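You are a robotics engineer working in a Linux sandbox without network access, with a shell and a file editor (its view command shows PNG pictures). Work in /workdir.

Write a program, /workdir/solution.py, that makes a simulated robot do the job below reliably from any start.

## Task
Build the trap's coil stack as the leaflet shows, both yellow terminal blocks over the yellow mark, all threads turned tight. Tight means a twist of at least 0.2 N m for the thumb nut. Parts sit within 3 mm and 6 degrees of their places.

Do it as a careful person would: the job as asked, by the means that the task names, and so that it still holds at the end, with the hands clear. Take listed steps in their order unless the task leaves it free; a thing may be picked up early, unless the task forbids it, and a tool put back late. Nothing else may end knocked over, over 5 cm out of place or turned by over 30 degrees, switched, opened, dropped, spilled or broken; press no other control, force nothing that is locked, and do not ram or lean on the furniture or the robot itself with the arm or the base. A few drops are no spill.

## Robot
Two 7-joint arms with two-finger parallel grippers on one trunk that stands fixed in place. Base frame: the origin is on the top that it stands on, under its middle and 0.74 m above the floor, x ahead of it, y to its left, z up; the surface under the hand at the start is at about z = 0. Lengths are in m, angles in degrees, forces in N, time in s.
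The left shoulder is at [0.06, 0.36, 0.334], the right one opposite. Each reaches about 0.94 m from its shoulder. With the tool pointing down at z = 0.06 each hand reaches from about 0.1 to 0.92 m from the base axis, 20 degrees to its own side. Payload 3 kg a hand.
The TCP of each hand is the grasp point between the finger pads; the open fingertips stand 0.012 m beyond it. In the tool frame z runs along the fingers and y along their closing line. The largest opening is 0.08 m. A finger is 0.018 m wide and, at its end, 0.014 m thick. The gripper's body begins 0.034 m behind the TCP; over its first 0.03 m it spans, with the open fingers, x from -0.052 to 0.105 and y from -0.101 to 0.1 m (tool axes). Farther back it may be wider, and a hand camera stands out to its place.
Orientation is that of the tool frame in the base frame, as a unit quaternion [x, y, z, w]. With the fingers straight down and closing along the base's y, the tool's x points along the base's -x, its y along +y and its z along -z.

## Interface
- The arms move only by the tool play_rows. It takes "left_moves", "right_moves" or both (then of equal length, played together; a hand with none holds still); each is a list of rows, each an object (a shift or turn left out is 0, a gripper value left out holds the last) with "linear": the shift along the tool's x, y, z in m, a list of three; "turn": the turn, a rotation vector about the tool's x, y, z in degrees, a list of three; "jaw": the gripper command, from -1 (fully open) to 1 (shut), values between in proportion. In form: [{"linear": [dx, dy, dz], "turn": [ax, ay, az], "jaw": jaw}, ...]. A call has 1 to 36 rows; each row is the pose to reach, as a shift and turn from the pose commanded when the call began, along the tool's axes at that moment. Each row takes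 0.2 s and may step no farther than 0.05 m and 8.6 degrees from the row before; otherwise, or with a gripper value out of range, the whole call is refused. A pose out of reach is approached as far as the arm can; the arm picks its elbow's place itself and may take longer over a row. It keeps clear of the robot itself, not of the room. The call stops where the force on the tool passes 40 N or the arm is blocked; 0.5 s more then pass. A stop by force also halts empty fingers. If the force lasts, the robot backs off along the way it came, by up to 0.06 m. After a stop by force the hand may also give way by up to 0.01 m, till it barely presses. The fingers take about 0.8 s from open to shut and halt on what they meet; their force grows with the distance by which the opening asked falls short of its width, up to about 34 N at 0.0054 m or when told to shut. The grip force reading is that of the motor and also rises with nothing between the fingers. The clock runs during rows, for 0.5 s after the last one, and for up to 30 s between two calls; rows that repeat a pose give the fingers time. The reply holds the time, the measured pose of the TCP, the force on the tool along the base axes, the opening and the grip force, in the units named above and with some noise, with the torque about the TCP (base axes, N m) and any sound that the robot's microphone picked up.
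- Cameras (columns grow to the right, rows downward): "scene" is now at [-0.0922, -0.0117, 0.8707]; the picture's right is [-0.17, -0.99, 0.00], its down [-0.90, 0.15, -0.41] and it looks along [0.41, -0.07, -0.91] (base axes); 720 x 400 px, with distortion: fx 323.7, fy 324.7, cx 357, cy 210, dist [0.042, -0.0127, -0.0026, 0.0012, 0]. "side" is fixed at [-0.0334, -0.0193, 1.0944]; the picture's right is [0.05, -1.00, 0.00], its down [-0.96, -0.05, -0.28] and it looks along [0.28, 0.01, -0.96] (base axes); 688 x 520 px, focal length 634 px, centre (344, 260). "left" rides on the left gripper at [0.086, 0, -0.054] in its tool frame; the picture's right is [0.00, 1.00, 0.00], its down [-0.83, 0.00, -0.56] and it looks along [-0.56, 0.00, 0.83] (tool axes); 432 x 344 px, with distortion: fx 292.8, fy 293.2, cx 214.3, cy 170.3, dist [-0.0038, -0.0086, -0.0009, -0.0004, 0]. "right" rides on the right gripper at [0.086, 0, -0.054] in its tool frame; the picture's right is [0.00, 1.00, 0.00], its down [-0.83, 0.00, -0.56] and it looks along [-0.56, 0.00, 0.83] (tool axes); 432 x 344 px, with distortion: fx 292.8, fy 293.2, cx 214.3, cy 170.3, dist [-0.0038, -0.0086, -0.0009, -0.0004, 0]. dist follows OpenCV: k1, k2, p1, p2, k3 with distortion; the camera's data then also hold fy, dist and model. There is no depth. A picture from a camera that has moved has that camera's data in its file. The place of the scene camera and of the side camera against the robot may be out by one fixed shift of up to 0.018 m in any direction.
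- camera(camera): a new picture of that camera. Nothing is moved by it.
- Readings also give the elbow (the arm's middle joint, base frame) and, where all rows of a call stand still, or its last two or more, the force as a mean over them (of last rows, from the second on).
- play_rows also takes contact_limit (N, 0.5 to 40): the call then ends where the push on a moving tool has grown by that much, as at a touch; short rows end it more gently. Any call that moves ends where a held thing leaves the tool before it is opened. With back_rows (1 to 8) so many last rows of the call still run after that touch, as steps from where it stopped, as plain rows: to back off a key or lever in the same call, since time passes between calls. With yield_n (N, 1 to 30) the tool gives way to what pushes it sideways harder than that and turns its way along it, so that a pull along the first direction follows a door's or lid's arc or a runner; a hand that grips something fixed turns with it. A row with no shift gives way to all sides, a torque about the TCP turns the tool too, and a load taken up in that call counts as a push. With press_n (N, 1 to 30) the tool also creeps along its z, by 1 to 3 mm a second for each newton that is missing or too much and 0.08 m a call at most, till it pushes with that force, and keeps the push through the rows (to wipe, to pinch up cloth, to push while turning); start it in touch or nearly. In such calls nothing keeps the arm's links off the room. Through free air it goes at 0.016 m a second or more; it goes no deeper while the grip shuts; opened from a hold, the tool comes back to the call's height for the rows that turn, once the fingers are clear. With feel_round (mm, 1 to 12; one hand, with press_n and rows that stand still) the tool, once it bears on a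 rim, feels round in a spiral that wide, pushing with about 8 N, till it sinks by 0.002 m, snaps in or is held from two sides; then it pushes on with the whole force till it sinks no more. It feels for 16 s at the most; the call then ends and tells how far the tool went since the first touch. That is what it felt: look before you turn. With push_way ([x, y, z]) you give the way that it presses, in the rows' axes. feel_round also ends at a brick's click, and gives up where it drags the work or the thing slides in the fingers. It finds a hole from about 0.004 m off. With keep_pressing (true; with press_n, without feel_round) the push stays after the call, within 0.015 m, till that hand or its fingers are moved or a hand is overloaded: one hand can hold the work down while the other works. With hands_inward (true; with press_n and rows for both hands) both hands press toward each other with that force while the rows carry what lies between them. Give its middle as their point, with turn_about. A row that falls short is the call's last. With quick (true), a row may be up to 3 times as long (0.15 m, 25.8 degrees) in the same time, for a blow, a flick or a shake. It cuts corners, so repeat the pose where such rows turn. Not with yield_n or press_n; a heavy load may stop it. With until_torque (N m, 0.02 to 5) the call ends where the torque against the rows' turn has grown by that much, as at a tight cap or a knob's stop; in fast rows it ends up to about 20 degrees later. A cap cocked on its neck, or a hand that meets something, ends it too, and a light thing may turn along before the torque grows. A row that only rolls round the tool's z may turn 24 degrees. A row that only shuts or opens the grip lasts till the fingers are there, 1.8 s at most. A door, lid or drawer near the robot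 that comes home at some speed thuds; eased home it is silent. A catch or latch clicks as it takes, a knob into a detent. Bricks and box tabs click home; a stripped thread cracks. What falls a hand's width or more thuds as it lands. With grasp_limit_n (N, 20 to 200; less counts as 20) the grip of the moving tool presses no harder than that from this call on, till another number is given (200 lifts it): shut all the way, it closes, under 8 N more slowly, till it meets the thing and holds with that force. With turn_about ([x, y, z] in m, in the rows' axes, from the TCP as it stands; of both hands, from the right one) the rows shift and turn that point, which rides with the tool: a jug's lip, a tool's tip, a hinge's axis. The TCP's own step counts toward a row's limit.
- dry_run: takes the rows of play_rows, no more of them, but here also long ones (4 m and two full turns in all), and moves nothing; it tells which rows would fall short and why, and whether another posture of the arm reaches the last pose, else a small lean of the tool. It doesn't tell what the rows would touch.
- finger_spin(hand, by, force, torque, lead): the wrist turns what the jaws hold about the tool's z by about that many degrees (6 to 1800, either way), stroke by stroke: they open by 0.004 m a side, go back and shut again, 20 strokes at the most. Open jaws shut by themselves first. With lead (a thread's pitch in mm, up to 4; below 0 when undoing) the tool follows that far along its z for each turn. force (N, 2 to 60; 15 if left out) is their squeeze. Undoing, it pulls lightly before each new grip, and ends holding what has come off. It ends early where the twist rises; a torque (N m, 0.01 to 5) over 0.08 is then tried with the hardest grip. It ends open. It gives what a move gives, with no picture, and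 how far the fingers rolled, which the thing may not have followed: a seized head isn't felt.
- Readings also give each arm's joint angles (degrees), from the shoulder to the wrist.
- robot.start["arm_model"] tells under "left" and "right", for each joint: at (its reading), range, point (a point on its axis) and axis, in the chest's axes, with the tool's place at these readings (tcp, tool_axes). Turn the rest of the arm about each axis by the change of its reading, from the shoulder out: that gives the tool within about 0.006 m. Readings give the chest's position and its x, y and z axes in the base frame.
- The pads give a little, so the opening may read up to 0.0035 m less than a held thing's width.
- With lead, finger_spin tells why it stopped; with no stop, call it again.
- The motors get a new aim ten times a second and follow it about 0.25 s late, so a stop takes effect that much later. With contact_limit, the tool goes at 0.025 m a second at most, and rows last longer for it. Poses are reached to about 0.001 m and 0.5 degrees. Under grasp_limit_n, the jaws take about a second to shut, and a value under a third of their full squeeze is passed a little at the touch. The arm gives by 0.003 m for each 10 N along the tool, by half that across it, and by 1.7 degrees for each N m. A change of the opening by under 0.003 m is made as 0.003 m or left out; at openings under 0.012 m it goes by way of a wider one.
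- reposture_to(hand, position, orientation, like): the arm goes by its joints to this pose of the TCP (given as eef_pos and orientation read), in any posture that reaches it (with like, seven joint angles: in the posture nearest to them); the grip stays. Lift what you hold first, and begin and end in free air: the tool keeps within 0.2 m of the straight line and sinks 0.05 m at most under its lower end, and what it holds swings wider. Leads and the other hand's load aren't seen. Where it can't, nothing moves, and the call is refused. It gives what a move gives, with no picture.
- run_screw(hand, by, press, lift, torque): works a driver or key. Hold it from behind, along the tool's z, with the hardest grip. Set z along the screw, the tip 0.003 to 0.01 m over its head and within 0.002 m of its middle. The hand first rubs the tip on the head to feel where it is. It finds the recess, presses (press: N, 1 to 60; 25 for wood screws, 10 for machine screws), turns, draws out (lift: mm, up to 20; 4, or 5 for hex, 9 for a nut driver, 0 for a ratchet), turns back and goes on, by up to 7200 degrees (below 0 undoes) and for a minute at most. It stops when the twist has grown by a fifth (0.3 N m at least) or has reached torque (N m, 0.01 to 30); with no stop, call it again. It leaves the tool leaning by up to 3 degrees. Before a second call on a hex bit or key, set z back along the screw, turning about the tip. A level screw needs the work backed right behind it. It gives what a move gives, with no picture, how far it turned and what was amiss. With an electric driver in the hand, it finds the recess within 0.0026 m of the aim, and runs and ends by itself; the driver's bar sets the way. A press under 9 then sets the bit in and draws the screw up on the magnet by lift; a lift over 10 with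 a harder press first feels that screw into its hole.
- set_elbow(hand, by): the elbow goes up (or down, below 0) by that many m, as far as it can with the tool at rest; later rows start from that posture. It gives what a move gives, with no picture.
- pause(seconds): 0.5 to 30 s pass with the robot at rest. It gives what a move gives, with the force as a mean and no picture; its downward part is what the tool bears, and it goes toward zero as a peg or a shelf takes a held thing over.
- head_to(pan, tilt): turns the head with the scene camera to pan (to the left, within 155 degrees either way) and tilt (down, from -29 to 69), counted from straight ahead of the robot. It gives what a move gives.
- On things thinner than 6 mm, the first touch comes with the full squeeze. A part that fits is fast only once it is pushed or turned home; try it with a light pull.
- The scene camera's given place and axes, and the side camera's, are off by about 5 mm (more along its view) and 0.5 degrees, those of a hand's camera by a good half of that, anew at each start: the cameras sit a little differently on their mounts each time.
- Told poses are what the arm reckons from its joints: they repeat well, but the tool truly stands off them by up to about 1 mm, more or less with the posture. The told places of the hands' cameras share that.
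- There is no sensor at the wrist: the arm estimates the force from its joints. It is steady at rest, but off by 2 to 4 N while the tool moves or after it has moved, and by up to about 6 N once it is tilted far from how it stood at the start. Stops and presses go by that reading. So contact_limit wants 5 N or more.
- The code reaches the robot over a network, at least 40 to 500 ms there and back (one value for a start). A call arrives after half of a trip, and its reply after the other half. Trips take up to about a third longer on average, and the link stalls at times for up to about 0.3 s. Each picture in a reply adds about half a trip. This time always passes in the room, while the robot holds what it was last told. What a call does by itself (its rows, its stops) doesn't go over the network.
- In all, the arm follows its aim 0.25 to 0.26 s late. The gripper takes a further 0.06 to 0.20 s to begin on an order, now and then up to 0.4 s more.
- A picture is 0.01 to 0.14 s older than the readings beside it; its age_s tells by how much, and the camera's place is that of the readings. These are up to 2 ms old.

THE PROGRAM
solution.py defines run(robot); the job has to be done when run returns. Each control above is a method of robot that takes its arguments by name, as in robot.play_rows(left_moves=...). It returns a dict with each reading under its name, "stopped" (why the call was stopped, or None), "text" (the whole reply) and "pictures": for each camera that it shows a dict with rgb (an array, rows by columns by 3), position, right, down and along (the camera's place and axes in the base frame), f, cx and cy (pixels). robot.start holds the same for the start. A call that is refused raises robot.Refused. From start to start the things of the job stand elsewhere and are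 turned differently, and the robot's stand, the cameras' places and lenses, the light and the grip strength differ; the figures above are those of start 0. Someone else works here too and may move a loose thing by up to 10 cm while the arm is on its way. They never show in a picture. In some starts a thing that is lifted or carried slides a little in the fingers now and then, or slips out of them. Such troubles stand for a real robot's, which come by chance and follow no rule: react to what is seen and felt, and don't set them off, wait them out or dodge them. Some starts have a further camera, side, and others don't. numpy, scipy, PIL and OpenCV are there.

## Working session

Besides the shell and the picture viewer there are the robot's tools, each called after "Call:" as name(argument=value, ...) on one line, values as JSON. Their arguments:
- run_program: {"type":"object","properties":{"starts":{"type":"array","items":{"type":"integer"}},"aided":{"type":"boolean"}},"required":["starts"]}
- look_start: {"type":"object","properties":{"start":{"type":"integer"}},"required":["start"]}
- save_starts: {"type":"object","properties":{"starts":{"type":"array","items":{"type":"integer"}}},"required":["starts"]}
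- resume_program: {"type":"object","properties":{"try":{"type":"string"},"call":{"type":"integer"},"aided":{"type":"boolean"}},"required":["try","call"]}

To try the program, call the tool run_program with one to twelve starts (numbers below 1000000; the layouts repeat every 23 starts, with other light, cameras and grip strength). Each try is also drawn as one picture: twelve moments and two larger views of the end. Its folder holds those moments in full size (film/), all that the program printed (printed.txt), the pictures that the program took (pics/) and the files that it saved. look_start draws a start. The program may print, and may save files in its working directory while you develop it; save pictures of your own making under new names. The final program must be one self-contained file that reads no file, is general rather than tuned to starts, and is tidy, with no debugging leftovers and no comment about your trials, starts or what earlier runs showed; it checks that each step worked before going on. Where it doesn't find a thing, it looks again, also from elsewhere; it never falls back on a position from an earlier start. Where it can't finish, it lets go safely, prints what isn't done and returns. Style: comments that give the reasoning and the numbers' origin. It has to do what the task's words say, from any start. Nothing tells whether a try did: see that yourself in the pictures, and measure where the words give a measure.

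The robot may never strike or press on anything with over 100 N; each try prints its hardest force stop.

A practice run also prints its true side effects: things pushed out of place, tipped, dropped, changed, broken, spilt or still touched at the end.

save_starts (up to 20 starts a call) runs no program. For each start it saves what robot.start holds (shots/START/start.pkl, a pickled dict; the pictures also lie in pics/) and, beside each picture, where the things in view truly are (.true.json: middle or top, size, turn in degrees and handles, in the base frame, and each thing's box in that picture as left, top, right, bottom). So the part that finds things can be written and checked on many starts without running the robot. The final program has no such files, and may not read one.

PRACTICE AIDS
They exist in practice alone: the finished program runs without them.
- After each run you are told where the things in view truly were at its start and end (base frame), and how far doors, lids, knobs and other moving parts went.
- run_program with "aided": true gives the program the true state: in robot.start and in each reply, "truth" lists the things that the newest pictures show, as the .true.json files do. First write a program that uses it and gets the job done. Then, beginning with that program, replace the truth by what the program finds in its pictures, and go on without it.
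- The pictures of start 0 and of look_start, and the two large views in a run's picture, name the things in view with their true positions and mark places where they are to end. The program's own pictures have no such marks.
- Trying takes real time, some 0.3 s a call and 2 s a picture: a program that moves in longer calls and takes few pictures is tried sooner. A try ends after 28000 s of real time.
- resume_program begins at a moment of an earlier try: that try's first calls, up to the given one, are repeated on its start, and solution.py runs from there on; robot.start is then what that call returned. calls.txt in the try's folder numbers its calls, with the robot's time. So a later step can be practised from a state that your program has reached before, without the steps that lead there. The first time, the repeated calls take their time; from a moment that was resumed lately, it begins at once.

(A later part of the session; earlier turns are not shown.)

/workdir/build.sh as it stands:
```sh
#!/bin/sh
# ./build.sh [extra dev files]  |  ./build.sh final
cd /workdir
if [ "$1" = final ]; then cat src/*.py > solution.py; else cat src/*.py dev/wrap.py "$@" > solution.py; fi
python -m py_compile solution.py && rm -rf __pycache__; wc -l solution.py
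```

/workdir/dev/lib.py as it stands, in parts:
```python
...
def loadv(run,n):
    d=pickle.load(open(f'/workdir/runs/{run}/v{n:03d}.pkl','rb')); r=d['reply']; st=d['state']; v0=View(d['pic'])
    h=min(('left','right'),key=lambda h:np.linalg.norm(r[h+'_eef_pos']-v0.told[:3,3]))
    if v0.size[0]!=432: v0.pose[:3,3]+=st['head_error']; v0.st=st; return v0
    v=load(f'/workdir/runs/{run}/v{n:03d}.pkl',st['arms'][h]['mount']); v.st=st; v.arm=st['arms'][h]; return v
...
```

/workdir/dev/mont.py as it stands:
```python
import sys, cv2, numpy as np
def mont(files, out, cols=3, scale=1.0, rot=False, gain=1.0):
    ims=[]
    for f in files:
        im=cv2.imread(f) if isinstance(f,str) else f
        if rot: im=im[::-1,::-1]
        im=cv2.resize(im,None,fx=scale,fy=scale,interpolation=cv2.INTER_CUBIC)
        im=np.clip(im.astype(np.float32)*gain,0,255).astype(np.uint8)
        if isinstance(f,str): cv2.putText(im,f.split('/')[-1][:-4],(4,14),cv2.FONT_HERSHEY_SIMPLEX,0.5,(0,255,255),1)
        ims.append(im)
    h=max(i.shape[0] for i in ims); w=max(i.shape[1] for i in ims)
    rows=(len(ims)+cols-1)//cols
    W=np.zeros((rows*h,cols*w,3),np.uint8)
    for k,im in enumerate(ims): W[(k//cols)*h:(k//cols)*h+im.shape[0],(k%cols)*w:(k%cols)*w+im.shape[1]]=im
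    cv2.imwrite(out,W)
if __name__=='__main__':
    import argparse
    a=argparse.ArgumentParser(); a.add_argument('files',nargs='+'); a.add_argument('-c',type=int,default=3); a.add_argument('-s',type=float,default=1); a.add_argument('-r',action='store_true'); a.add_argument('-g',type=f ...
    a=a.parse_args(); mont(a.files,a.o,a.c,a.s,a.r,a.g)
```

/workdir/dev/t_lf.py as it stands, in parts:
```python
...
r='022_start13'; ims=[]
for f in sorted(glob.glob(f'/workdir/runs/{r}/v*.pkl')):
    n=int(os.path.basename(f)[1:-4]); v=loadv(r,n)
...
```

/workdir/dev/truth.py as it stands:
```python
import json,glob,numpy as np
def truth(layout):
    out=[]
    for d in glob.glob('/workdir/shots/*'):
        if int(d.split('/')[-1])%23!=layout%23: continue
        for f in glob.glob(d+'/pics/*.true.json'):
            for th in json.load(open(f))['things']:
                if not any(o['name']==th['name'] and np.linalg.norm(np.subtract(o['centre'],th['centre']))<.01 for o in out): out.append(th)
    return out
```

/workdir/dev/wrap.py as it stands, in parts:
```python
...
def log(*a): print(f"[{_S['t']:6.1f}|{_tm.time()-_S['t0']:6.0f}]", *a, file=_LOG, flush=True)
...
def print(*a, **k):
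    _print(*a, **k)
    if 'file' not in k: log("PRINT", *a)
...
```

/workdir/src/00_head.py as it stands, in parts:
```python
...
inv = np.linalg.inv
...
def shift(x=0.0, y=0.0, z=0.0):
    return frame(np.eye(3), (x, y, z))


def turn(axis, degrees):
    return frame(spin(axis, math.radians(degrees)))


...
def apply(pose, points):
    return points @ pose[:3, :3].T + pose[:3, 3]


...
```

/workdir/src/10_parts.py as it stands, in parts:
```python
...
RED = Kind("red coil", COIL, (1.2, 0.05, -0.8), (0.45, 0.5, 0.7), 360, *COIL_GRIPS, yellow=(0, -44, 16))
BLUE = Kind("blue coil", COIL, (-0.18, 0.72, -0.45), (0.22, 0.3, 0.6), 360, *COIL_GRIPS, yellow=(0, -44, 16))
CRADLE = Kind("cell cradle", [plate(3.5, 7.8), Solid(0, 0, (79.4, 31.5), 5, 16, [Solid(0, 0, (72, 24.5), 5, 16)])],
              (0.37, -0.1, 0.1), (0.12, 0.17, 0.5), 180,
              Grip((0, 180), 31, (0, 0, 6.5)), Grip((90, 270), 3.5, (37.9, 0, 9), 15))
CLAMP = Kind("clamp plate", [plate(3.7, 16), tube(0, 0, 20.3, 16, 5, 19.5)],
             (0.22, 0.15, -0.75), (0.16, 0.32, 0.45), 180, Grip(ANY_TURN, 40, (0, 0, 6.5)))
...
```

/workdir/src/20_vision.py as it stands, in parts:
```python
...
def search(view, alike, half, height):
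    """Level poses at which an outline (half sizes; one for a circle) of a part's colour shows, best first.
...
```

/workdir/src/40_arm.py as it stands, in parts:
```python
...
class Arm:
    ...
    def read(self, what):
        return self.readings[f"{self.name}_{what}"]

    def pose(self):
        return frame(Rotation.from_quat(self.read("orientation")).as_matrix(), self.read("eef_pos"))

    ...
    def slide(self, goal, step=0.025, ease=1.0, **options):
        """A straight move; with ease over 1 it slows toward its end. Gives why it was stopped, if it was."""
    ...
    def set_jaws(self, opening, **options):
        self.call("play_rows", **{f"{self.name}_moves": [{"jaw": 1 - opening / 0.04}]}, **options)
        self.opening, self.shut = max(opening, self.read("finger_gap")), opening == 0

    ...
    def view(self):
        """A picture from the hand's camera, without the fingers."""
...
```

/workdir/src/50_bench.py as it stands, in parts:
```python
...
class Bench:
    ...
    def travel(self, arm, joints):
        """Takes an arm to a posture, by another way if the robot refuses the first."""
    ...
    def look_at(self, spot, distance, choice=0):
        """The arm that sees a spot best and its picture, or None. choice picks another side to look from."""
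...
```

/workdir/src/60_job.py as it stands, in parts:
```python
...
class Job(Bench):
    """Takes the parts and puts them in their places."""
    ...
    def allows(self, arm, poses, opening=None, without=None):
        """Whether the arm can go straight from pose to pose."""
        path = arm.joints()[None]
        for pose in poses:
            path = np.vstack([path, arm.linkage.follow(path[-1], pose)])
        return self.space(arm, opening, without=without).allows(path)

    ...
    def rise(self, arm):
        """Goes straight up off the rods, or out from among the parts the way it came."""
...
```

View /tmp/a.png

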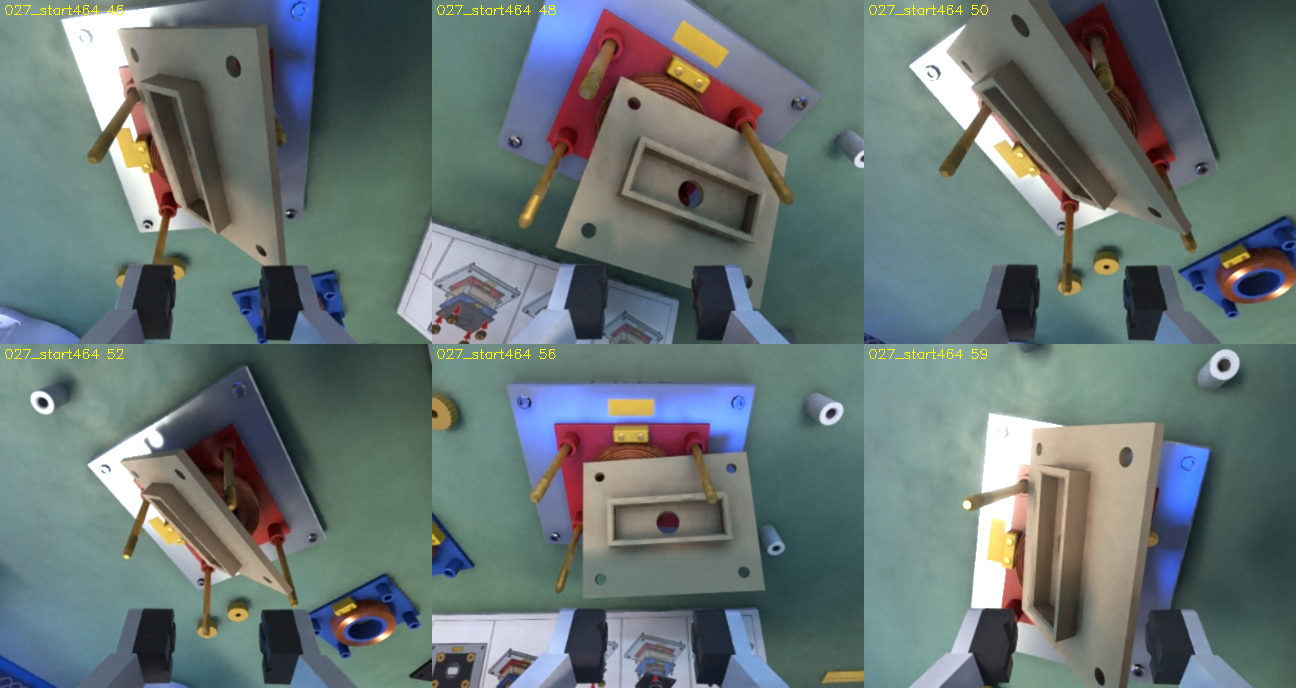

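```bash
cd /workdir; cat > dev/t_slips2.py <<'EOF'
import glob,re,numpy as np,collections
P=lambda l:np.array([float(x) for x in re.search(r'p=\[([^\]]*)\]',l).group(1).split()])
rows=[];nruns=0;seen=set()
for f in sorted(glob.glob('/workdir/runs/*/log.txt')):
    L=open(f).read().split('\n'); b=[l for l in L if 'calibrate' in l]
    if not b or 'forced' in ''.join(L): continue
    nruns+=1
    base=np.array([float(x) for x in re.search(r'base \[([^\]]*)\]',b[-1]).group(1).split()])
    for i,l in enumerate(L):
        m=re.search(r'PRINT.*the (.*) slipped',l)
        if m:
            mv=[x for x in L[:i] if ' p=[' in x]; g=[x for x in mv if 'grasp_limit' in x][-1]
            p,q=P(mv[-1]),P(g); rows.append((f.split('/')[-2],m.group(1),np.hypot(*(p-q)[:2]),p[2],np.hypot(*(p[:2]-base)),np.hypot(*(q[:2]-base))))
print(nruns,len(rows),collections.Counter(r[1] for r in rows))
for r in rows: print(r[0],r[1][:12],*(f'{x:.0f}' for x in r[2:]),end=' | ')
EOF
python dev/t_slips2.py
```

```text
Traceback (most recent call last):
  File "/workdir/dev/t_slips2.py", line 8, in <module>
    base=np.array([float(x) for x in re.search(r'base \[([^\]]*)\]',b[-1]).group(1).split()])
                                     ^^^^^^^^^^^^^^^^^^^^^^^^^^^^^^^^^^^^^^^^^^^
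AttributeError: 'NoneType' object has no attribute 'group'
```

```bash
cd /workdir; sed -i "s/if 'calibrate' in l\]/if 'calibrate' in l and 'base [' in l]/" dev/t_slips2.py; python dev/t_slips2.py
```

```text
69 30 Counter({'thumb nut': 10, 'cell cradle': 8, 'glass cell': 4, 'red coil': 3, 'spacer sleeve': 3, 'blue coil': 1, 'clamp plate': 1})
013_start19 cell cradle 1 169 211 212 | 013_start2 red coil 101 162 111 206 | 013_start3 cell cradle 1 88 257 258 | 013_start3 cell cradle 161 154 98 257 | 014_start0 cell cradle 1 160 195 194 | 014_start1 blue coil 0 88 343 343 | 014_start7 spacer sleev 1 100 443 444 | 014_start7 thumb nut 96 90 360 377 | 019_start116 red coil 1 168 212 212 | 019_start116 cell cradle 39 114 161 198 | 019_start117 glass cell 0 94 423 423 | 019_start123 clamp plate 26 87 345 340 | 019_start127 thumb nut 176 127 166 332 | 019_start127 thumb nut 101 127 104 197 | 019_start133 thumb nut 121 70 232 327 | 019_start134 thumb nut 9 87 399 406 | 020_start121 glass cell 1 94 411 411 | 020_start127 thumb nut 0 84 198 198 | 020_start128 spacer sleev 133 139 100 229 | 020_start136 glass cell 1 92 512 513 | 020_start137 red coil 0 88 494 494 | 024_start14 thumb nut 0 86 151 151 | 027_start462 cell cradle 134 144 337 239 | 027_start462 cell cradle 0 88 333 333 | 027_start462 glass cell 1 95 422 422 | 027_start462 thumb nut 1 166 287 287 | 027_start464 cell cradle 219 152 17 236 | 027_start473 spacer sleev 144 195 522 558 | 027_start477 thumb nut 1 86 355 355 | 027_start477 thumb nut 198 120 173 371 | 
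```

```bash
cd /workdir; cat dev/drops.py
```

```text
# ---- practice only: lets parts fall near the base, to try the recovery
_put = Job.put
_D = dict(rng=None, done=set())
def _put2(self, arm, entry):
    if _D['rng'] is None:
        _D['rng'] = np.random.default_rng(int(abs(self.base[0, 3] * 1e7)) % 100000)
    rng, kind, step = _D['rng'], arm.held.kind, len(self.built)
    if step not in _D['done']:
        _D['done'].add(step)
        if rng.random() < (0.6 if kind.count == 1 else 0.2):
            self.travel(arm, entry.joints)
            for _ in range(20):
                a, d = rng.uniform(0, 6.283), rng.uniform(0.06, 0.085) if kind.small else rng.uniform(0.105, 0.135)
                goal = shift(d * math.cos(a), d * math.sin(a), rng.uniform(0, 0.02)) @ arm.aim
                if self.allows(arm, [goal]): break
            arm.slide(goal)
            held, arm.held = arm.held, None
            arm.set_jaws(kind.grip.opening); arm.lost_at = arm.pose()
            print(f"FORCED DROP of {kind.name} step {step} at base", (apply(inv(self.base), (arm.pose() @ held.pose)[:3, 3]) * 1e3).round())
            raise Trouble("forced slip")
    return _put(self, arm, entry)
Job.put = _put2
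Job.tighten_real = Job.tighten
```

```bash
cd /workdir; cat > dev/rods_data.py <<'EOF'


# ---- practice only: lets one plate fall onto the rods and pictures it
_put = Job.put
_D = dict(rng=None)
class _Done(BaseException): pass
def _put2(self, arm, entry):
    if _D['rng'] is None:
        _D['rng'] = np.random.default_rng(int(abs(self.base[0, 3] * 1e7)) % 100000)
        _D['kind'] = [RED, RED, RED, CRADLE, CRADLE, CRADLE, BLUE, CLAMP][_D['rng'].integers(8)]
    rng, kind = _D['rng'], arm.held.kind
    if kind is _D['kind']:
        self.travel(arm, entry.joints)
        for _ in range(30):
            a, d = rng.uniform(0, 6.283), rng.uniform(0.018, 0.095)
            goal = shift(d * math.cos(a), d * math.sin(a), rng.uniform(0, 0.02)) @ arm.aim @ turn("z", rng.normal(0, 12))
            if self.allows(arm, [goal]): break
        arm.slide(goal)
        held, arm.held = arm.held, None
        arm.set_jaws(kind.grip.opening)
        print(f"FORCED DROP of {kind.name} at base", (apply(inv(self.base), (arm.pose() @ held.pose)[:3, 3]) * 1e3).round())
        self.dropped = kind
        self.rise(arm); arm.view()
        spot = (arm.pose() @ held.pose)[:3, 3] * [1, 1, 0]
        for k in range(4): self.look_at(spot, 0.27, k)
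        for k in range(3): self.look_at(self.base[:3, 3] + [0, 0, 0.05], 0.3, k)
        raise _Done
    return _put(self, arm, entry)
Job.put = _put2
_run2 = run
def run(robot):
    try: _run2(robot)
    except _Done: pass
EOF
./build.sh dev/rods_data.py
```

```text
2005 solution.py
```

Call:
run_program(starts=[0,1,2,4,5,6,7,8,10,13,15,17])

```text
start 0: the program ran to its end; ended at 105 s after 44 calls; force stops 0; side effects: none; picture: runs/028_start0/film.png
truly, at the start (base frame, m): red coil middle [0.19, 0.079, 0.011], turned 177.0 degrees; blue coil middle [0.46, -0.211, 0.011], turned -102.0 degrees; cell cradle middle [0.396, 0.139, 0.008], turned -87.0 degrees; glass cell middle [0.329, 0.37, 0.011], turned 140.0 degrees; clamp plate middle [0.18, -0.159, 0.01], turned -74.0 degrees; spacer sleeve middle [0.113, 0.217, 0.014], turned 60.0 degrees; spacer sleeve middle [0.184, 0.161, 0.014], turned -23.0 degrees; spacer sleeve middle [0.452, 0.248, 0.014], turned -130.0 degrees; spacer sleeve middle [0.247, 0.258, 0.014], turned -50.0 degrees; thumb nut middle [0.361, -0.48, 0.008], turned -22.0 degrees; thumb nut middle [0.318, -0.237, 0.008], turned 8.0 degrees; thumb nut middle [0.503, -0.369, 0.008], turned -6.0 degrees; thumb nut middle [0.372, -0.331, 0.008], turned 15.0 degrees; leaflet middle [0.661, -0.055, 0.133], turned -89.0 degrees
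truly, at the end (base frame, m): red coil middle [0.478, -0.028, 0.019], turned -128.0 degrees; blue coil middle [0.46, -0.211, 0.011], turned -102.0 degrees; cell cradle middle [0.396, 0.139, 0.008], turned -87.0 degrees; glass cell middle [0.329, 0.37, 0.011], turned 140.0 degrees; clamp plate middle [0.18, -0.159, 0.01], turned -74.0 degrees; spacer sleeve middle [0.113, 0.217, 0.014], turned 60.0 degrees; spacer sleeve middle [0.184, 0.161, 0.014], turned -23.0 degrees; spacer sleeve middle [0.452, 0.248, 0.014], turned -130.0 degrees; spacer sleeve middle [0.247, 0.258, 0.014], turned -50.0 degrees; thumb nut middle [0.361, -0.48, 0.008], turned -22.0 degrees; thumb nut middle [0.318, -0.237, 0.008], turned 8.0 degrees; thumb nut middle [0.503, -0.369, 0.008], turned -6.0 degrees; thumb nut middle [0.372, -0.331, 0.008], turned 15.0 degrees; leaflet middle [0.661, -0.055, 0.133], turned -89.0 degrees
FORCED DROP of red coil at base [ -9.  73. 132.]

start 1: the program ran to its end; ended at 154 s after 74 calls; force stops 0; side effects: none; picture: runs/028_start1/film.png
truly, at the start (base frame, m): red coil middle [0.378, 0.259, 0.011], turned -27.0 degrees; blue coil middle [0.502, -0.258, 0.011], turned 85.0 degrees; cell cradle middle [0.151, 0.054, 0.008], turned -107.0 degrees; glass cell middle [0.49, 0.412, 0.011], turned -120.0 degrees; clamp plate middle [0.17, -0.167, 0.01], turned 20.0 degrees; spacer sleeve middle [0.507, 0.17, 0.014], turned -79.0 degrees; spacer sleeve middle [0.275, 0.322, 0.014], turned 120.0 degrees; spacer sleeve middle [0.298, 0.389, 0.014], turned -172.0 degrees; spacer sleeve middle [0.359, 0.486, 0.014], turned -129.0 degrees; thumb nut middle [0.299, -0.074, 0.008], turned 156.0 degrees; thumb nut middle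 [0.342, -0.307, 0.008], turned 14.0 degrees; thumb nut middle [0.172, -0.343, 0.008], turned 174.0 degrees; thumb nut middle [0.384, -0.378, 0.008], turned -140.0 degrees; leaflet middle [0.644, 0.046, 0.133], turned -94.0 degrees; ruler middle [0.7, 0.5, 0.002], turned -86.0 degrees
truly, at the end (base frame, m): red coil middle [0.349, 0.049, 0.025], turned -90.0 degrees; blue coil middle [0.502, -0.258, 0.011], turned 85.0 degrees; cell cradle middle [0.498, 0.148, 0.02], turned -94.0 degrees; glass cell middle [0.49, 0.412, 0.011], turned -120.0 degrees; clamp plate middle [0.17, -0.167, 0.01], turned 20.0 degrees; spacer sleeve middle [0.497, 0.17, 0.014], turned -71.0 degrees; spacer sleeve middle [0.275, 0.322, 0.014], turned 120.0 degrees; spacer sleeve middle [0.298, 0.389, 0.014], turned -172.0 degrees; spacer sleeve middle [0.359, 0.486, 0.014], turned -129.0 degrees; thumb nut middle [0.299, -0.074, 0.008], turned 156.0 degrees; thumb nut middle [0.342, -0.307, 0.008], turned 14.0 degrees; thumb nut middle [0.172, -0.343, 0.008], turned 174.0 degrees; thumb nut middle [0.384, -0.378, 0.008], turned -140.0 degrees; leaflet middle [0.644, 0.046, 0.133], turned -94.0 degrees
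Trying again: the red coil slipped out of the fingers.
FORCED DROP of cell cradle at base [-15.  43. 138.]

start 2: the program ran to its end; ended at 394 s after 222 calls; force stops 0; side effects: none; picture: runs/028_start2/film.png
truly, at the start (base frame, m): red coil middle [0.149, 0.107, 0.011], turned 170.0 degrees; blue coil middle [0.459, -0.137, 0.011], turned -17.0 degrees; cell cradle middle [0.397, 0.385, 0.008], turned -78.0 degrees; glass cell middle [0.466, 0.556, 0.011], turned -150.0 degrees; clamp plate middle [0.289, -0.078, 0.01], turned -84.0 degrees; spacer sleeve middle [0.243, 0.45, 0.014], turned 143.0 degrees; spacer sleeve middle [0.287, 0.284, 0.014], turned -151.0 degrees; spacer sleeve middle [0.547, 0.56, 0.014], turned 125.0 degrees; thumb nut middle [0.404, -0.249, 0.008], turned 171.0 degrees; thumb nut middle [0.155, -0.06, 0.008], turned 131.0 degrees; thumb nut middle [0.212, -0.196, 0.008], turned 166.0 degrees; thumb nut middle [0.269, 0.025, 0.008], turned 136.0 degrees; leaflet middle [0.664, 0.149, 0.133], turned -90.0 degrees
truly, at the end (base frame, m): red coil middle [0.35, 0.15, 0.025], turned -90.0 degrees; blue coil middle [0.361, 0.164, 0.085], turned -74.0 degrees; cell cradle middle [0.349, 0.15, 0.044], turned 90.0 degrees; glass cell middle [0.349, 0.149, 0.052], turned 90.0 degrees; clamp plate middle [0.289, -0.078, 0.01], turned -84.0 degrees; spacer sleeve middle [0.313, 0.103, 0.055], turned -60.0 degrees; spacer sleeve middle [0.313, 0.197, 0.055], turned -141.0 degrees; spacer sleeve middle [0.387, 0.198, 0.055], turned -142.0 degrees; spacer sleeve middle [0.386, 0.103, 0.055], turned 84.0 degrees; thumb nut middle [0.404, -0.249, 0.008], turned 171.0 degrees; thumb nut middle [0.155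, -0.06, 0.008], turned 131.0 degrees; thumb nut middle [0.212, -0.196, 0.008], turned 166.0 degrees; thumb nut middle [0.269, 0.025, 0.008], turned 136.0 degrees; leaflet middle [0.664, 0.149, 0.133], turned -90.0 degrees
Looking from elsewhere: no way was found for the left arm.
FORCED DROP of blue coil at base [-12. -20. 137.]

start 4: the program ran to its end; ended at 95 s after 45 calls; force stops 0; side effects: none; picture: runs/028_start4/film.png
truly, at the start (base frame, m): red coil middle [0.141, -0.054, 0.011], turned -81.0 degrees; blue coil middle [0.422, -0.293, 0.011], turned -166.0 degrees; cell cradle middle [0.431, 0.172, 0.008], turned -171.0 degrees; glass cell middle [0.558, 0.279, 0.011], turned -158.0 degrees; clamp plate middle [0.529, -0.484, 0.01], turned -137.0 degrees; spacer sleeve middle [0.417, 0.084, 0.014], turned 32.0 degrees; spacer sleeve middle [0.369, 0.36, 0.014], turned 127.0 degrees; spacer sleeve middle [0.228, 0.366, 0.014], turned -21.0 degrees; spacer sleeve middle [0.291, 0.091, 0.014], turned -21.0 degrees; thumb nut middle [0.245, -0.211, 0.008], turned 1.0 degrees; thumb nut middle [0.282, -0.453, 0.008], turned -83.0 degrees; thumb nut middle [0.295, -0.199, 0.008], turned 153.0 degrees; leaflet middle [0.64, -0.106, 0.133], turned -88.0 degrees; tape measure middle [0.69, -0.58, 0.033], turned -70.0 degrees; ruler middle [0.7, 0.4, 0.002], turned -86.0 degrees
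truly, at the end (base frame, m): red coil middle [0.449, -0.016, 0.021], turned -96.0 degrees; blue coil middle [0.422, -0.293, 0.011], turned -166.0 degrees; cell cradle middle [0.431, 0.172, 0.008], turned -171.0 degrees; glass cell middle [0.558, 0.279, 0.011], turned -158.0 degrees; clamp plate middle [0.529, -0.484, 0.01], turned -137.0 degrees; spacer sleeve middle [0.417, 0.084, 0.014], turned 32.0 degrees; spacer sleeve middle [0.369, 0.36, 0.014], turned 127.0 degrees; spacer sleeve middle [0.228, 0.366, 0.014], turned -21.0 degrees; spacer sleeve middle [0.291, 0.091, 0.014], turned -21.0 degrees; thumb nut middle [0.245, -0.211, 0.008], turned 1.0 degrees; thumb nut middle [0.282, -0.453, 0.008], turned -83.0 degrees; thumb nut middle [0.295, -0.199, 0.008], turned 153.0 degrees; thumb nut middle [0.234, -0.483, 0.008], turned 86.0 degrees; leaflet middle [0.64, -0.106, 0.133], turned -88.0 degrees
FORCED DROP of red coil at base [ -9.  78. 136.]

start 5: the program ran to its end; ended at 206 s after 86 calls; force stops 0; side effects: none; picture: runs/028_start5/film.png
truly, at the start (base frame, m): red coil middle [0.137, 0.026, 0.011], turned 108.0 degrees; blue coil middle [0.538, -0.402, 0.011], turned -103.0 degrees; cell cradle middle [0.465, 0.184, 0.008], turned -178.0 degrees; glass cell middle [0.235, 0.217, 0.011], turned 160.0 degrees; clamp plate middle [0.438, -0.234, 0.01], turned 120.0 degrees; spacer sleeve middle [0.334, 0.215, 0.014], turned 97.0 degrees; spacer sleeve middle [0.32, 0.303, 0.014], turned 124.0 degrees; spacer sleeve middle [0.164, 0.297, 0.014], turned -178.0 degrees; spacer sleeve middle [0.553, 0.357, 0.014], turned 55.0 degrees; thumb nut middle [0.127, -0.127, 0.008], turned 95.0 degrees; thumb nut middle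 [0.223, -0.092, 0.008], turned -128.0 degrees; thumb nut middle [0.24, -0.502, 0.008], turned 4.0 degrees; thumb nut middle [0.328, -0.37, 0.008], turned -134.0 degrees; leaflet middle [0.658, -0.004, 0.133], turned -88.0 degrees; ruler middle [0.7, 0.4, 0.002], turned -86.0 degrees
truly, at the end (base frame, m): red coil middle [0.351, -0.05, 0.025], turned -90.0 degrees; blue coil middle [0.538, -0.402, 0.011], turned -103.0 degrees; cell cradle middle [0.264, -0.026, 0.027], turned -76.0 degrees; glass cell middle [0.235, 0.217, 0.011], turned 160.0 degrees; clamp plate middle [0.438, -0.234, 0.01], turned 120.0 degrees; spacer sleeve middle [0.334, 0.215, 0.014], turned 97.0 degrees; spacer sleeve middle [0.32, 0.303, 0.014], turned 124.0 degrees; spacer sleeve middle [0.164, 0.297, 0.014], turned -178.0 degrees; spacer sleeve middle [0.553, 0.357, 0.014], turned 55.0 degrees; thumb nut middle [0.127, -0.127, 0.008], turned 95.0 degrees; thumb nut middle [0.222, -0.092, 0.008], turned -128.0 degrees; thumb nut middle [0.24, -0.502, 0.008], turned 4.0 degrees; thumb nut middle [0.328, -0.37, 0.008], turned -134.0 degrees; leaflet middle [0.658, -0.004, 0.133], turned -88.0 degrees
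Trying again: the red coil slipped out of the fingers.
Trying again: the cell cradle is not where it was.
FORCED DROP of cell cradle at base [ -8. -41. 132.]

start 6: the program ran to its end; ended at 152 s after 73 calls; force stops 0; side effects: none; picture: runs/028_start6/film.png
truly, at the start (base frame, m): red coil middle [0.216, 0.258, 0.011], turned -101.0 degrees; blue coil middle [0.46, -0.216, 0.011], turned -56.0 degrees; cell cradle middle [0.357, 0.352, 0.008], turned -98.0 degrees; glass cell middle [0.535, 0.418, 0.011], turned 158.0 degrees; clamp plate middle [0.12, -0.143, 0.01], turned -26.0 degrees; spacer sleeve middle [0.327, 0.189, 0.014], turned -159.0 degrees; spacer sleeve middle [0.219, 0.439, 0.014], turned 151.0 degrees; spacer sleeve middle [0.214, 0.393, 0.014], turned 73.0 degrees; spacer sleeve middle [0.301, 0.448, 0.014], turned 141.0 degrees; thumb nut middle [0.344, -0.249, 0.008], turned 166.0 degrees; thumb nut middle [0.286, -0.156, 0.008], turned -90.0 degrees; thumb nut middle [0.16, -0.028, 0.008], turned 47.0 degrees; thumb nut middle [0.208, -0.36, 0.008], turned 95.0 degrees; leaflet middle [0.597, 0.109, 0.133], turned -91.0 degrees
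truly, at the end (base frame, m): red coil middle [0.351, 0.05, 0.025], turned -90.0 degrees; blue coil middle [0.46, -0.216, 0.011], turned -56.0 degrees; cell cradle middle [0.405, -0.09, 0.016], turned -85.0 degrees; glass cell middle [0.535, 0.418, 0.011], turned 158.0 degrees; clamp plate middle [0.12, -0.143, 0.01], turned -26.0 degrees; spacer sleeve middle [0.327, 0.189, 0.014], turned -159.0 degrees; spacer sleeve middle [0.219, 0.439, 0.014], turned 151.0 degrees; spacer sleeve middle [0.214, 0.393, 0.014], turned 73.0 degrees; spacer sleeve middle [0.301, 0.448, 0.014], turned 141.0 degrees; thumb nut middle [0.344, -0.249, 0.008], turned 166.0 degrees; thumb nut middle [0.286, -0.156, 0.008], turned -90.0 degrees; thumb nut middle [0.16, -0.028, 0.008], turned 47.0 degrees; thumb nut middle [0.208, -0.36, 0.008], turned 95.0 degrees; leaflet middle [0.597, 0.109, 0.133], turned -91.0 degrees
Trying again: the jaws shut to 0 mm, which is not a cell cradle.
FORCED DROP of cell cradle at base [ 84.  24. 137.]

start 7: the program ran to its end; ended at 139 s after 68 calls; force stops 0; side effects: none; picture: runs/028_start7/film.png
truly, at the start (base frame, m): red coil middle [0.174, -0.062, 0.011], turned -150.0 degrees; blue coil middle [0.466, -0.512, 0.011], turned 137.0 degrees; cell cradle middle [0.433, 0.047, 0.008], turned -130.0 degrees; glass cell middle [0.145, 0.151, 0.011], turned -74.0 degrees; clamp plate middle [0.304, -0.334, 0.01], turned 27.0 degrees; spacer sleeve middle [0.247, 0.072, 0.014], turned -36.0 degrees; spacer sleeve middle [0.485, 0.268, 0.014], turned -126.0 degrees; spacer sleeve middle [0.266, 0.215, 0.014], turned 113.0 degrees; spacer sleeve middle [0.189, 0.263, 0.014], turned 142.0 degrees; thumb nut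 middle [0.301, -0.636, 0.008], turned -139.0 degrees; thumb nut middle [0.193, -0.269, 0.008], turned -6.0 degrees; thumb nut middle [0.188, -0.571, 0.008], turned -171.0 degrees; leaflet middle [0.634, -0.2, 0.133], turned -86.0 degrees
truly, at the end (base frame, m): red coil middle [0.35, -0.15, 0.025], turned -89.0 degrees; blue coil middle [0.466, -0.512, 0.011], turned 137.0 degrees; cell cradle middle [0.342, -0.193, 0.066], turned 136.0 degrees; glass cell middle [0.145, 0.151, 0.011], turned -74.0 degrees; clamp plate middle [0.304, -0.334, 0.01], turned 27.0 degrees; spacer sleeve middle [0.247, 0.072, 0.014], turned -36.0 degrees; spacer sleeve middle [0.485, 0.268, 0.014], turned -126.0 degrees; spacer sleeve middle [0.266, 0.215, 0.014], turned 113.0 degrees; spacer sleeve middle [0.189, 0.263, 0.014], turned 142.0 degrees; thumb nut middle [0.301, -0.636, 0.008], turned -139.0 degrees; thumb nut middle [0.193, -0.269, 0.008], turned -6.0 degrees; thumb nut middle [0.188, -0.571, 0.008], turned -171.0 degrees; leaflet middle [0.634, -0.2, 0.133], turned -86.0 degrees
FORCED DROP of cell cradle at base [ 66.  30. 141.]

start 8: the program ran to its end; ended at 450 s after 214 calls; force stops 0; side effects: none; picture: runs/028_start8/film.png
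truly, at the start (base frame, m): red coil middle [0.184, -0.227, 0.011], turned -60.0 degrees; blue coil middle [0.391, -0.459, 0.011], turned 22.0 degrees; cell cradle middle [0.154, -0.017, 0.008], turned -179.0 degrees; glass cell middle [0.214, 0.309, 0.011], turned -25.0 degrees; clamp plate middle [0.204, -0.457, 0.01], turned 131.0 degrees; spacer sleeve middle [0.289, 0.299, 0.014], turned -10.0 degrees; spacer sleeve middle [0.454, -0.047, 0.014], turned -125.0 degrees; spacer sleeve middle [0.367, -0.007, 0.014], turned 107.0 degrees; spacer sleeve middle [0.278, -0.032, 0.014], turned 57.0 degrees; thumb nut middle [0.506, -0.417, 0.008], turned -109.0 degrees; thumb nut middle [0.179, -0.613, 0.008], turned 111.0 degrees; thumb nut middle [0.27, -0.625, 0.008], turned -61.0 degrees; thumb nut middle [0.323, -0.313, 0.008], turned 164.0 degrees; leaflet middle [0.646, -0.116, 0.133], turned -94.0 degrees
truly, at the end (base frame, m): red coil middle [0.351, -0.15, 0.025], turned -90.0 degrees; blue coil middle [0.351, -0.151, 0.08], turned -90.0 degrees; cell cradle middle [0.35, -0.149, 0.044], turned -90.0 degrees; glass cell middle [0.35, -0.15, 0.052], turned -90.0 degrees; clamp plate middle [0.35, -0.176, 0.113], turned -105.0 degrees; spacer sleeve middle [0.386, -0.197, 0.055], turned -26.0 degrees; spacer sleeve middle [0.386, -0.103, 0.055], turned -125.0 degrees; spacer sleeve middle [0.314, -0.103, 0.055], turned 77.0 degrees; spacer sleeve middle [0.314, -0.197, 0.055], turned 26.0 degrees; thumb nut middle [0.506, -0.417, 0.008], turned -109.0 degrees; thumb nut middle [0.179, -0.613, 0.008], turned 111.0 degrees; thumb nut middle [0.27, -0.625, 0.008], turned -61.0 degrees; thumb nut middle [0.323, -0.313, 0.008], turned 164.0 degrees;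 leaflet middle [0.646, -0.116, 0.133], turned -94.0 degrees
Trying again: the red coil is not where it was.
FORCED DROP of clamp plate at base [ 34.   4. 128.]

start 10: the program ran to its end; ended at 137 s after 67 calls; force stops 0; side effects: none; picture: runs/028_start10/film.png
truly, at the start (base frame, m): red coil middle [0.251, 0.322, 0.011], turned 125.0 degrees; blue coil middle [0.187, 0.099, 0.011], turned -73.0 degrees; cell cradle middle [0.415, 0.417, 0.008], turned -16.0 degrees; glass cell middle [0.358, 0.544, 0.011], turned -179.0 degrees; clamp plate middle [0.057, -0.192, 0.01], turned -166.0 degrees; spacer sleeve middle [0.44, 0.662, 0.014], turned 129.0 degrees; spacer sleeve middle [0.255, 0.5, 0.014], turned 118.0 degrees; spacer sleeve middle [0.458, 0.323, 0.014], turned -150.0 degrees; spacer sleeve middle [0.425, 0.542, 0.014], turned -151.0 degrees; thumb nut middle [0.41, 0.021, 0.008], turned 10.0 degrees; thumb nut middle [0.385, -0.098, 0.008], turned -12.0 degrees; thumb nut middle [0.418, -0.178, 0.008], turned -139.0 degrees; thumb nut middle [0.549, -0.193, 0.008], turned 132.0 degrees; leaflet middle [0.624, 0.183, 0.133], turned -87.0 degrees
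truly, at the end (base frame, m): red coil middle [0.35, 0.15, 0.025], turned -90.0 degrees; blue coil middle [0.187, 0.099, 0.011], turned -73.0 degrees; cell cradle middle [0.353, 0.026, 0.02], turned -122.0 degrees; glass cell middle [0.358, 0.544, 0.011], turned -179.0 degrees; clamp plate middle [0.057, -0.192, 0.01], turned -166.0 degrees; spacer sleeve middle [0.44, 0.662, 0.014], turned 129.0 degrees; spacer sleeve middle [0.255, 0.5, 0.014], turned 118.0 degrees; spacer sleeve middle [0.458, 0.323, 0.014], turned -150.0 degrees; spacer sleeve middle [0.425, 0.542, 0.014], turned -151.0 degrees; thumb nut middle [0.41, 0.021, 0.008], turned 10.0 degrees; thumb nut middle [0.385, -0.098, 0.008], turned -12.0 degrees; thumb nut middle [0.418, -0.178, 0.008], turned -139.0 degrees; thumb nut middle [0.549, -0.193, 0.008], turned 132.0 degrees; leaflet middle [0.624, 0.183, 0.133], turned -87.0 degrees
FORCED DROP of cell cradle at base [ 54.   6. 148.]

start 13: the program ran to its end; ended at 154 s after 66 calls; force stops 0; side effects: none; picture: runs/028_start13/film.png
truly, at the start (base frame, m): red coil middle [0.099, 0.164, 0.011], turned 24.0 degrees; blue coil middle [0.477, -0.362, 0.011], turned -175.0 degrees; cell cradle middle [0.35, 0.193, 0.008], turned -99.0 degrees; glass cell middle [0.343, 0.362, 0.011], turned 53.0 degrees; clamp plate middle [0.133, -0.146, 0.01], turned 166.0 degrees; spacer sleeve middle [0.177, 0.48, 0.014], turned -56.0 degrees; spacer sleeve middle [0.23, 0.076, 0.014], turned 45.0 degrees; spacer sleeve middle [0.243, 0.006, 0.014], turned 13.0 degrees; spacer sleeve middle [0.514, 0.313, 0.014], turned 63.0 degrees; thumb nut middle [0.266, -0.263, 0.008], turned -142.0 degrees; thumb nut middle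 [0.337, -0.213, 0.008], turned -65.0 degrees; thumb nut middle [0.213, -0.333, 0.008], turned -68.0 degrees; thumb nut middle [0.346, -0.338, 0.008], turned -162.0 degrees; leaflet middle [0.58, -0.052, 0.133], turned -98.0 degrees; ruler middle [0.7, 0.4, 0.002], turned -86.0 degrees; tape measure middle [0.69, -0.58, 0.033], turned -70.0 degrees
truly, at the end (base frame, m): red coil middle [0.349, -0.05, 0.025], turned -90.0 degrees; blue coil middle [0.477, -0.362, 0.011], turned -175.0 degrees; cell cradle middle [0.362, -0.059, 0.081], turned -71.0 degrees; glass cell middle [0.343, 0.362, 0.011], turned 53.0 degrees; clamp plate middle [0.133, -0.146, 0.01], turned 166.0 degrees; spacer sleeve middle [0.177, 0.48, 0.014], turned -56.0 degrees; spacer sleeve middle [0.23, 0.076, 0.014], turned 45.0 degrees; spacer sleeve middle [0.243, 0.006, 0.014], turned 13.0 degrees; spacer sleeve middle [0.514, 0.313, 0.014], turned 63.0 degrees; thumb nut middle [0.266, -0.263, 0.008], turned -142.0 degrees; thumb nut middle [0.337, -0.213, 0.008], turned -65.0 degrees; thumb nut middle [0.213, -0.333, 0.008], turned -68.0 degrees; thumb nut middle [0.346, -0.338, 0.008], turned -162.0 degrees; leaflet middle [0.58, -0.052, 0.133], turned -98.0 degrees
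FORCED DROP of cell cradle at base [ 23.  13. 137.]

start 15: the program ran to its end; ended at 154 s after 73 calls; force stops 0; side effects: none; picture: runs/028_start15/film.png
truly, at the start (base frame, m): red coil middle [0.266, 0.568, 0.011], turned 133.0 degrees; blue coil middle [0.141, -0.013, 0.011], turned 7.0 degrees; cell cradle middle [0.432, 0.34, 0.008], turned 103.0 degrees; glass cell middle [0.417, 0.613, 0.011], turned 66.0 degrees; clamp plate middle [0.155, 0.189, 0.01], turned -123.0 degrees; spacer sleeve middle [0.206, 0.311, 0.014], turned -23.0 degrees; spacer sleeve middle [0.407, 0.499, 0.014], turned 11.0 degrees; spacer sleeve middle [0.328, 0.282, 0.014], turned -39.0 degrees; spacer sleeve middle [0.462, 0.477, 0.014], turned 0.0 degrees; thumb nut middle [0.517, -0.237, 0.008], turned -49.0 degrees; thumb nut middle [0.255, 0.005, 0.008], turned -97.0 degrees; thumb nut middle [0.269, -0.096, 0.008], turned -163.0 degrees; thumb nut middle [0.498, -0.037, 0.008], turned -81.0 degrees; leaflet middle [0.66, 0.085, 0.133], turned -89.0 degrees
truly, at the end (base frame, m): red coil middle [0.35, 0.151, 0.025], turned -90.0 degrees; blue coil middle [0.141, -0.013, 0.011], turned 7.0 degrees; cell cradle middle [0.498, 0.06, 0.008], turned 4.0 degrees; glass cell middle [0.417, 0.613, 0.011], turned 66.0 degrees; clamp plate middle [0.155, 0.189, 0.01], turned -123.0 degrees; spacer sleeve middle [0.206, 0.311, 0.014], turned -23.0 degrees; spacer sleeve middle [0.407, 0.499, 0.014], turned 11.0 degrees; spacer sleeve middle [0.328, 0.282, 0.014], turned -39.0 degrees; spacer sleeve middle [0.462, 0.477, 0.014], turned 0.0 degrees; thumb nut middle [0.517, -0.237, 0.008], turned -49.0 degrees; thumb nut middle [0.255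, 0.005, 0.008], turned -97.0 degrees; thumb nut middle [0.269, -0.096, 0.008], turned -163.0 degrees; thumb nut middle [0.498, -0.037, 0.008], turned -81.0 degrees; leaflet middle [0.664, 0.085, 0.133], turned -89.0 degrees
FORCED DROP of cell cradle at base [ 13.  60. 144.]

start 17: the program ran to its end; ended at 110 s after 48 calls; force stops 0; side effects: wj red coil is still touched; picture: runs/028_start17/film.png
truly, at the start (base frame, m): red coil middle [0.163, -0.04, 0.011], turned -133.0 degrees; blue coil middle [0.4, -0.15, 0.011], turned 67.0 degrees; cell cradle middle [0.337, 0.292, 0.008], turned 63.0 degrees; glass cell middle [0.361, 0.536, 0.011], turned 96.0 degrees; clamp plate middle [0.421, -0.311, 0.01], turned -94.0 degrees; spacer sleeve middle [0.248, 0.416, 0.014], turned -178.0 degrees; spacer sleeve middle [0.519, 0.448, 0.014], turned -77.0 degrees; spacer sleeve middle [0.483, 0.381, 0.014], turned 44.0 degrees; spacer sleeve middle [0.182, 0.441, 0.014], turned -15.0 degrees; thumb nut middle [0.39, -0.489, 0.008], turned 51.0 degrees; thumb nut middle [0.214, -0.198, 0.008], turned 103.0 degrees; thumb nut middle [0.29, -0.108, 0.008], turned -100.0 degrees; thumb nut middle [0.204, -0.273, 0.008], turned 61.0 degrees; leaflet middle [0.644, 0.03, 0.133], turned -95.0 degrees
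truly, at the end (base frame, m): red coil middle [0.094, 0.062, 0.034], turned 2.0 degrees; blue coil middle [0.4, -0.15, 0.011], turned 67.0 degrees; cell cradle middle [0.337, 0.292, 0.008], turned 63.0 degrees; glass cell middle [0.361, 0.536, 0.011], turned 96.0 degrees; clamp plate middle [0.421, -0.311, 0.01], turned -94.0 degrees; spacer sleeve middle [0.248, 0.416, 0.014], turned -178.0 degrees; spacer sleeve middle [0.519, 0.448, 0.014], turned -77.0 degrees; spacer sleeve middle [0.483, 0.381, 0.014], turned 44.0 degrees; spacer sleeve middle [0.182, 0.441, 0.014], turned -15.0 degrees; thumb nut middle [0.39, -0.489, 0.008], turned 51.0 degrees; thumb nut middle [0.214, -0.198, 0.008], turned 103.0 degrees; thumb nut middle [0.29, -0.108, 0.008], turned -100.0 degrees; thumb nut middle [0.204, -0.273, 0.008], turned 61.0 degrees; leaflet middle [0.644, 0.03, 0.133], turned -95.0 degrees
FORCED DROP of red coil at base [ -4. -80. 147.]
```

```bash
cd /workdir/dev; python - <<'EOF'
exec(open('lib.py').read())
ims=[]
for s in [0,1,2,4,5,6,7,8,10,13,15,17]:
    r=f'028_start{s}'; ns=sorted(int(os.path.basename(f)[1:-4]) for f in glob.glob(f'/workdir/runs/{r}/v*.pkl')); n=ns[-6]
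    v=loadv(r,n); im=cv2.resize(np.clip(v.image[:,:,::-1]*1.2,0,255).astype(np.uint8),(360,287)); cv2.putText(im,f'{s} {n}',(4,14),0,.45,(0,255,255),1); ims.append(im)
cv2.imwrite('/tmp/a.png',np.vstack([np.hstack(ims[i:i+4]) for i in range(0,len(ims),4)]))
EOF
```

```text
(no output)
```

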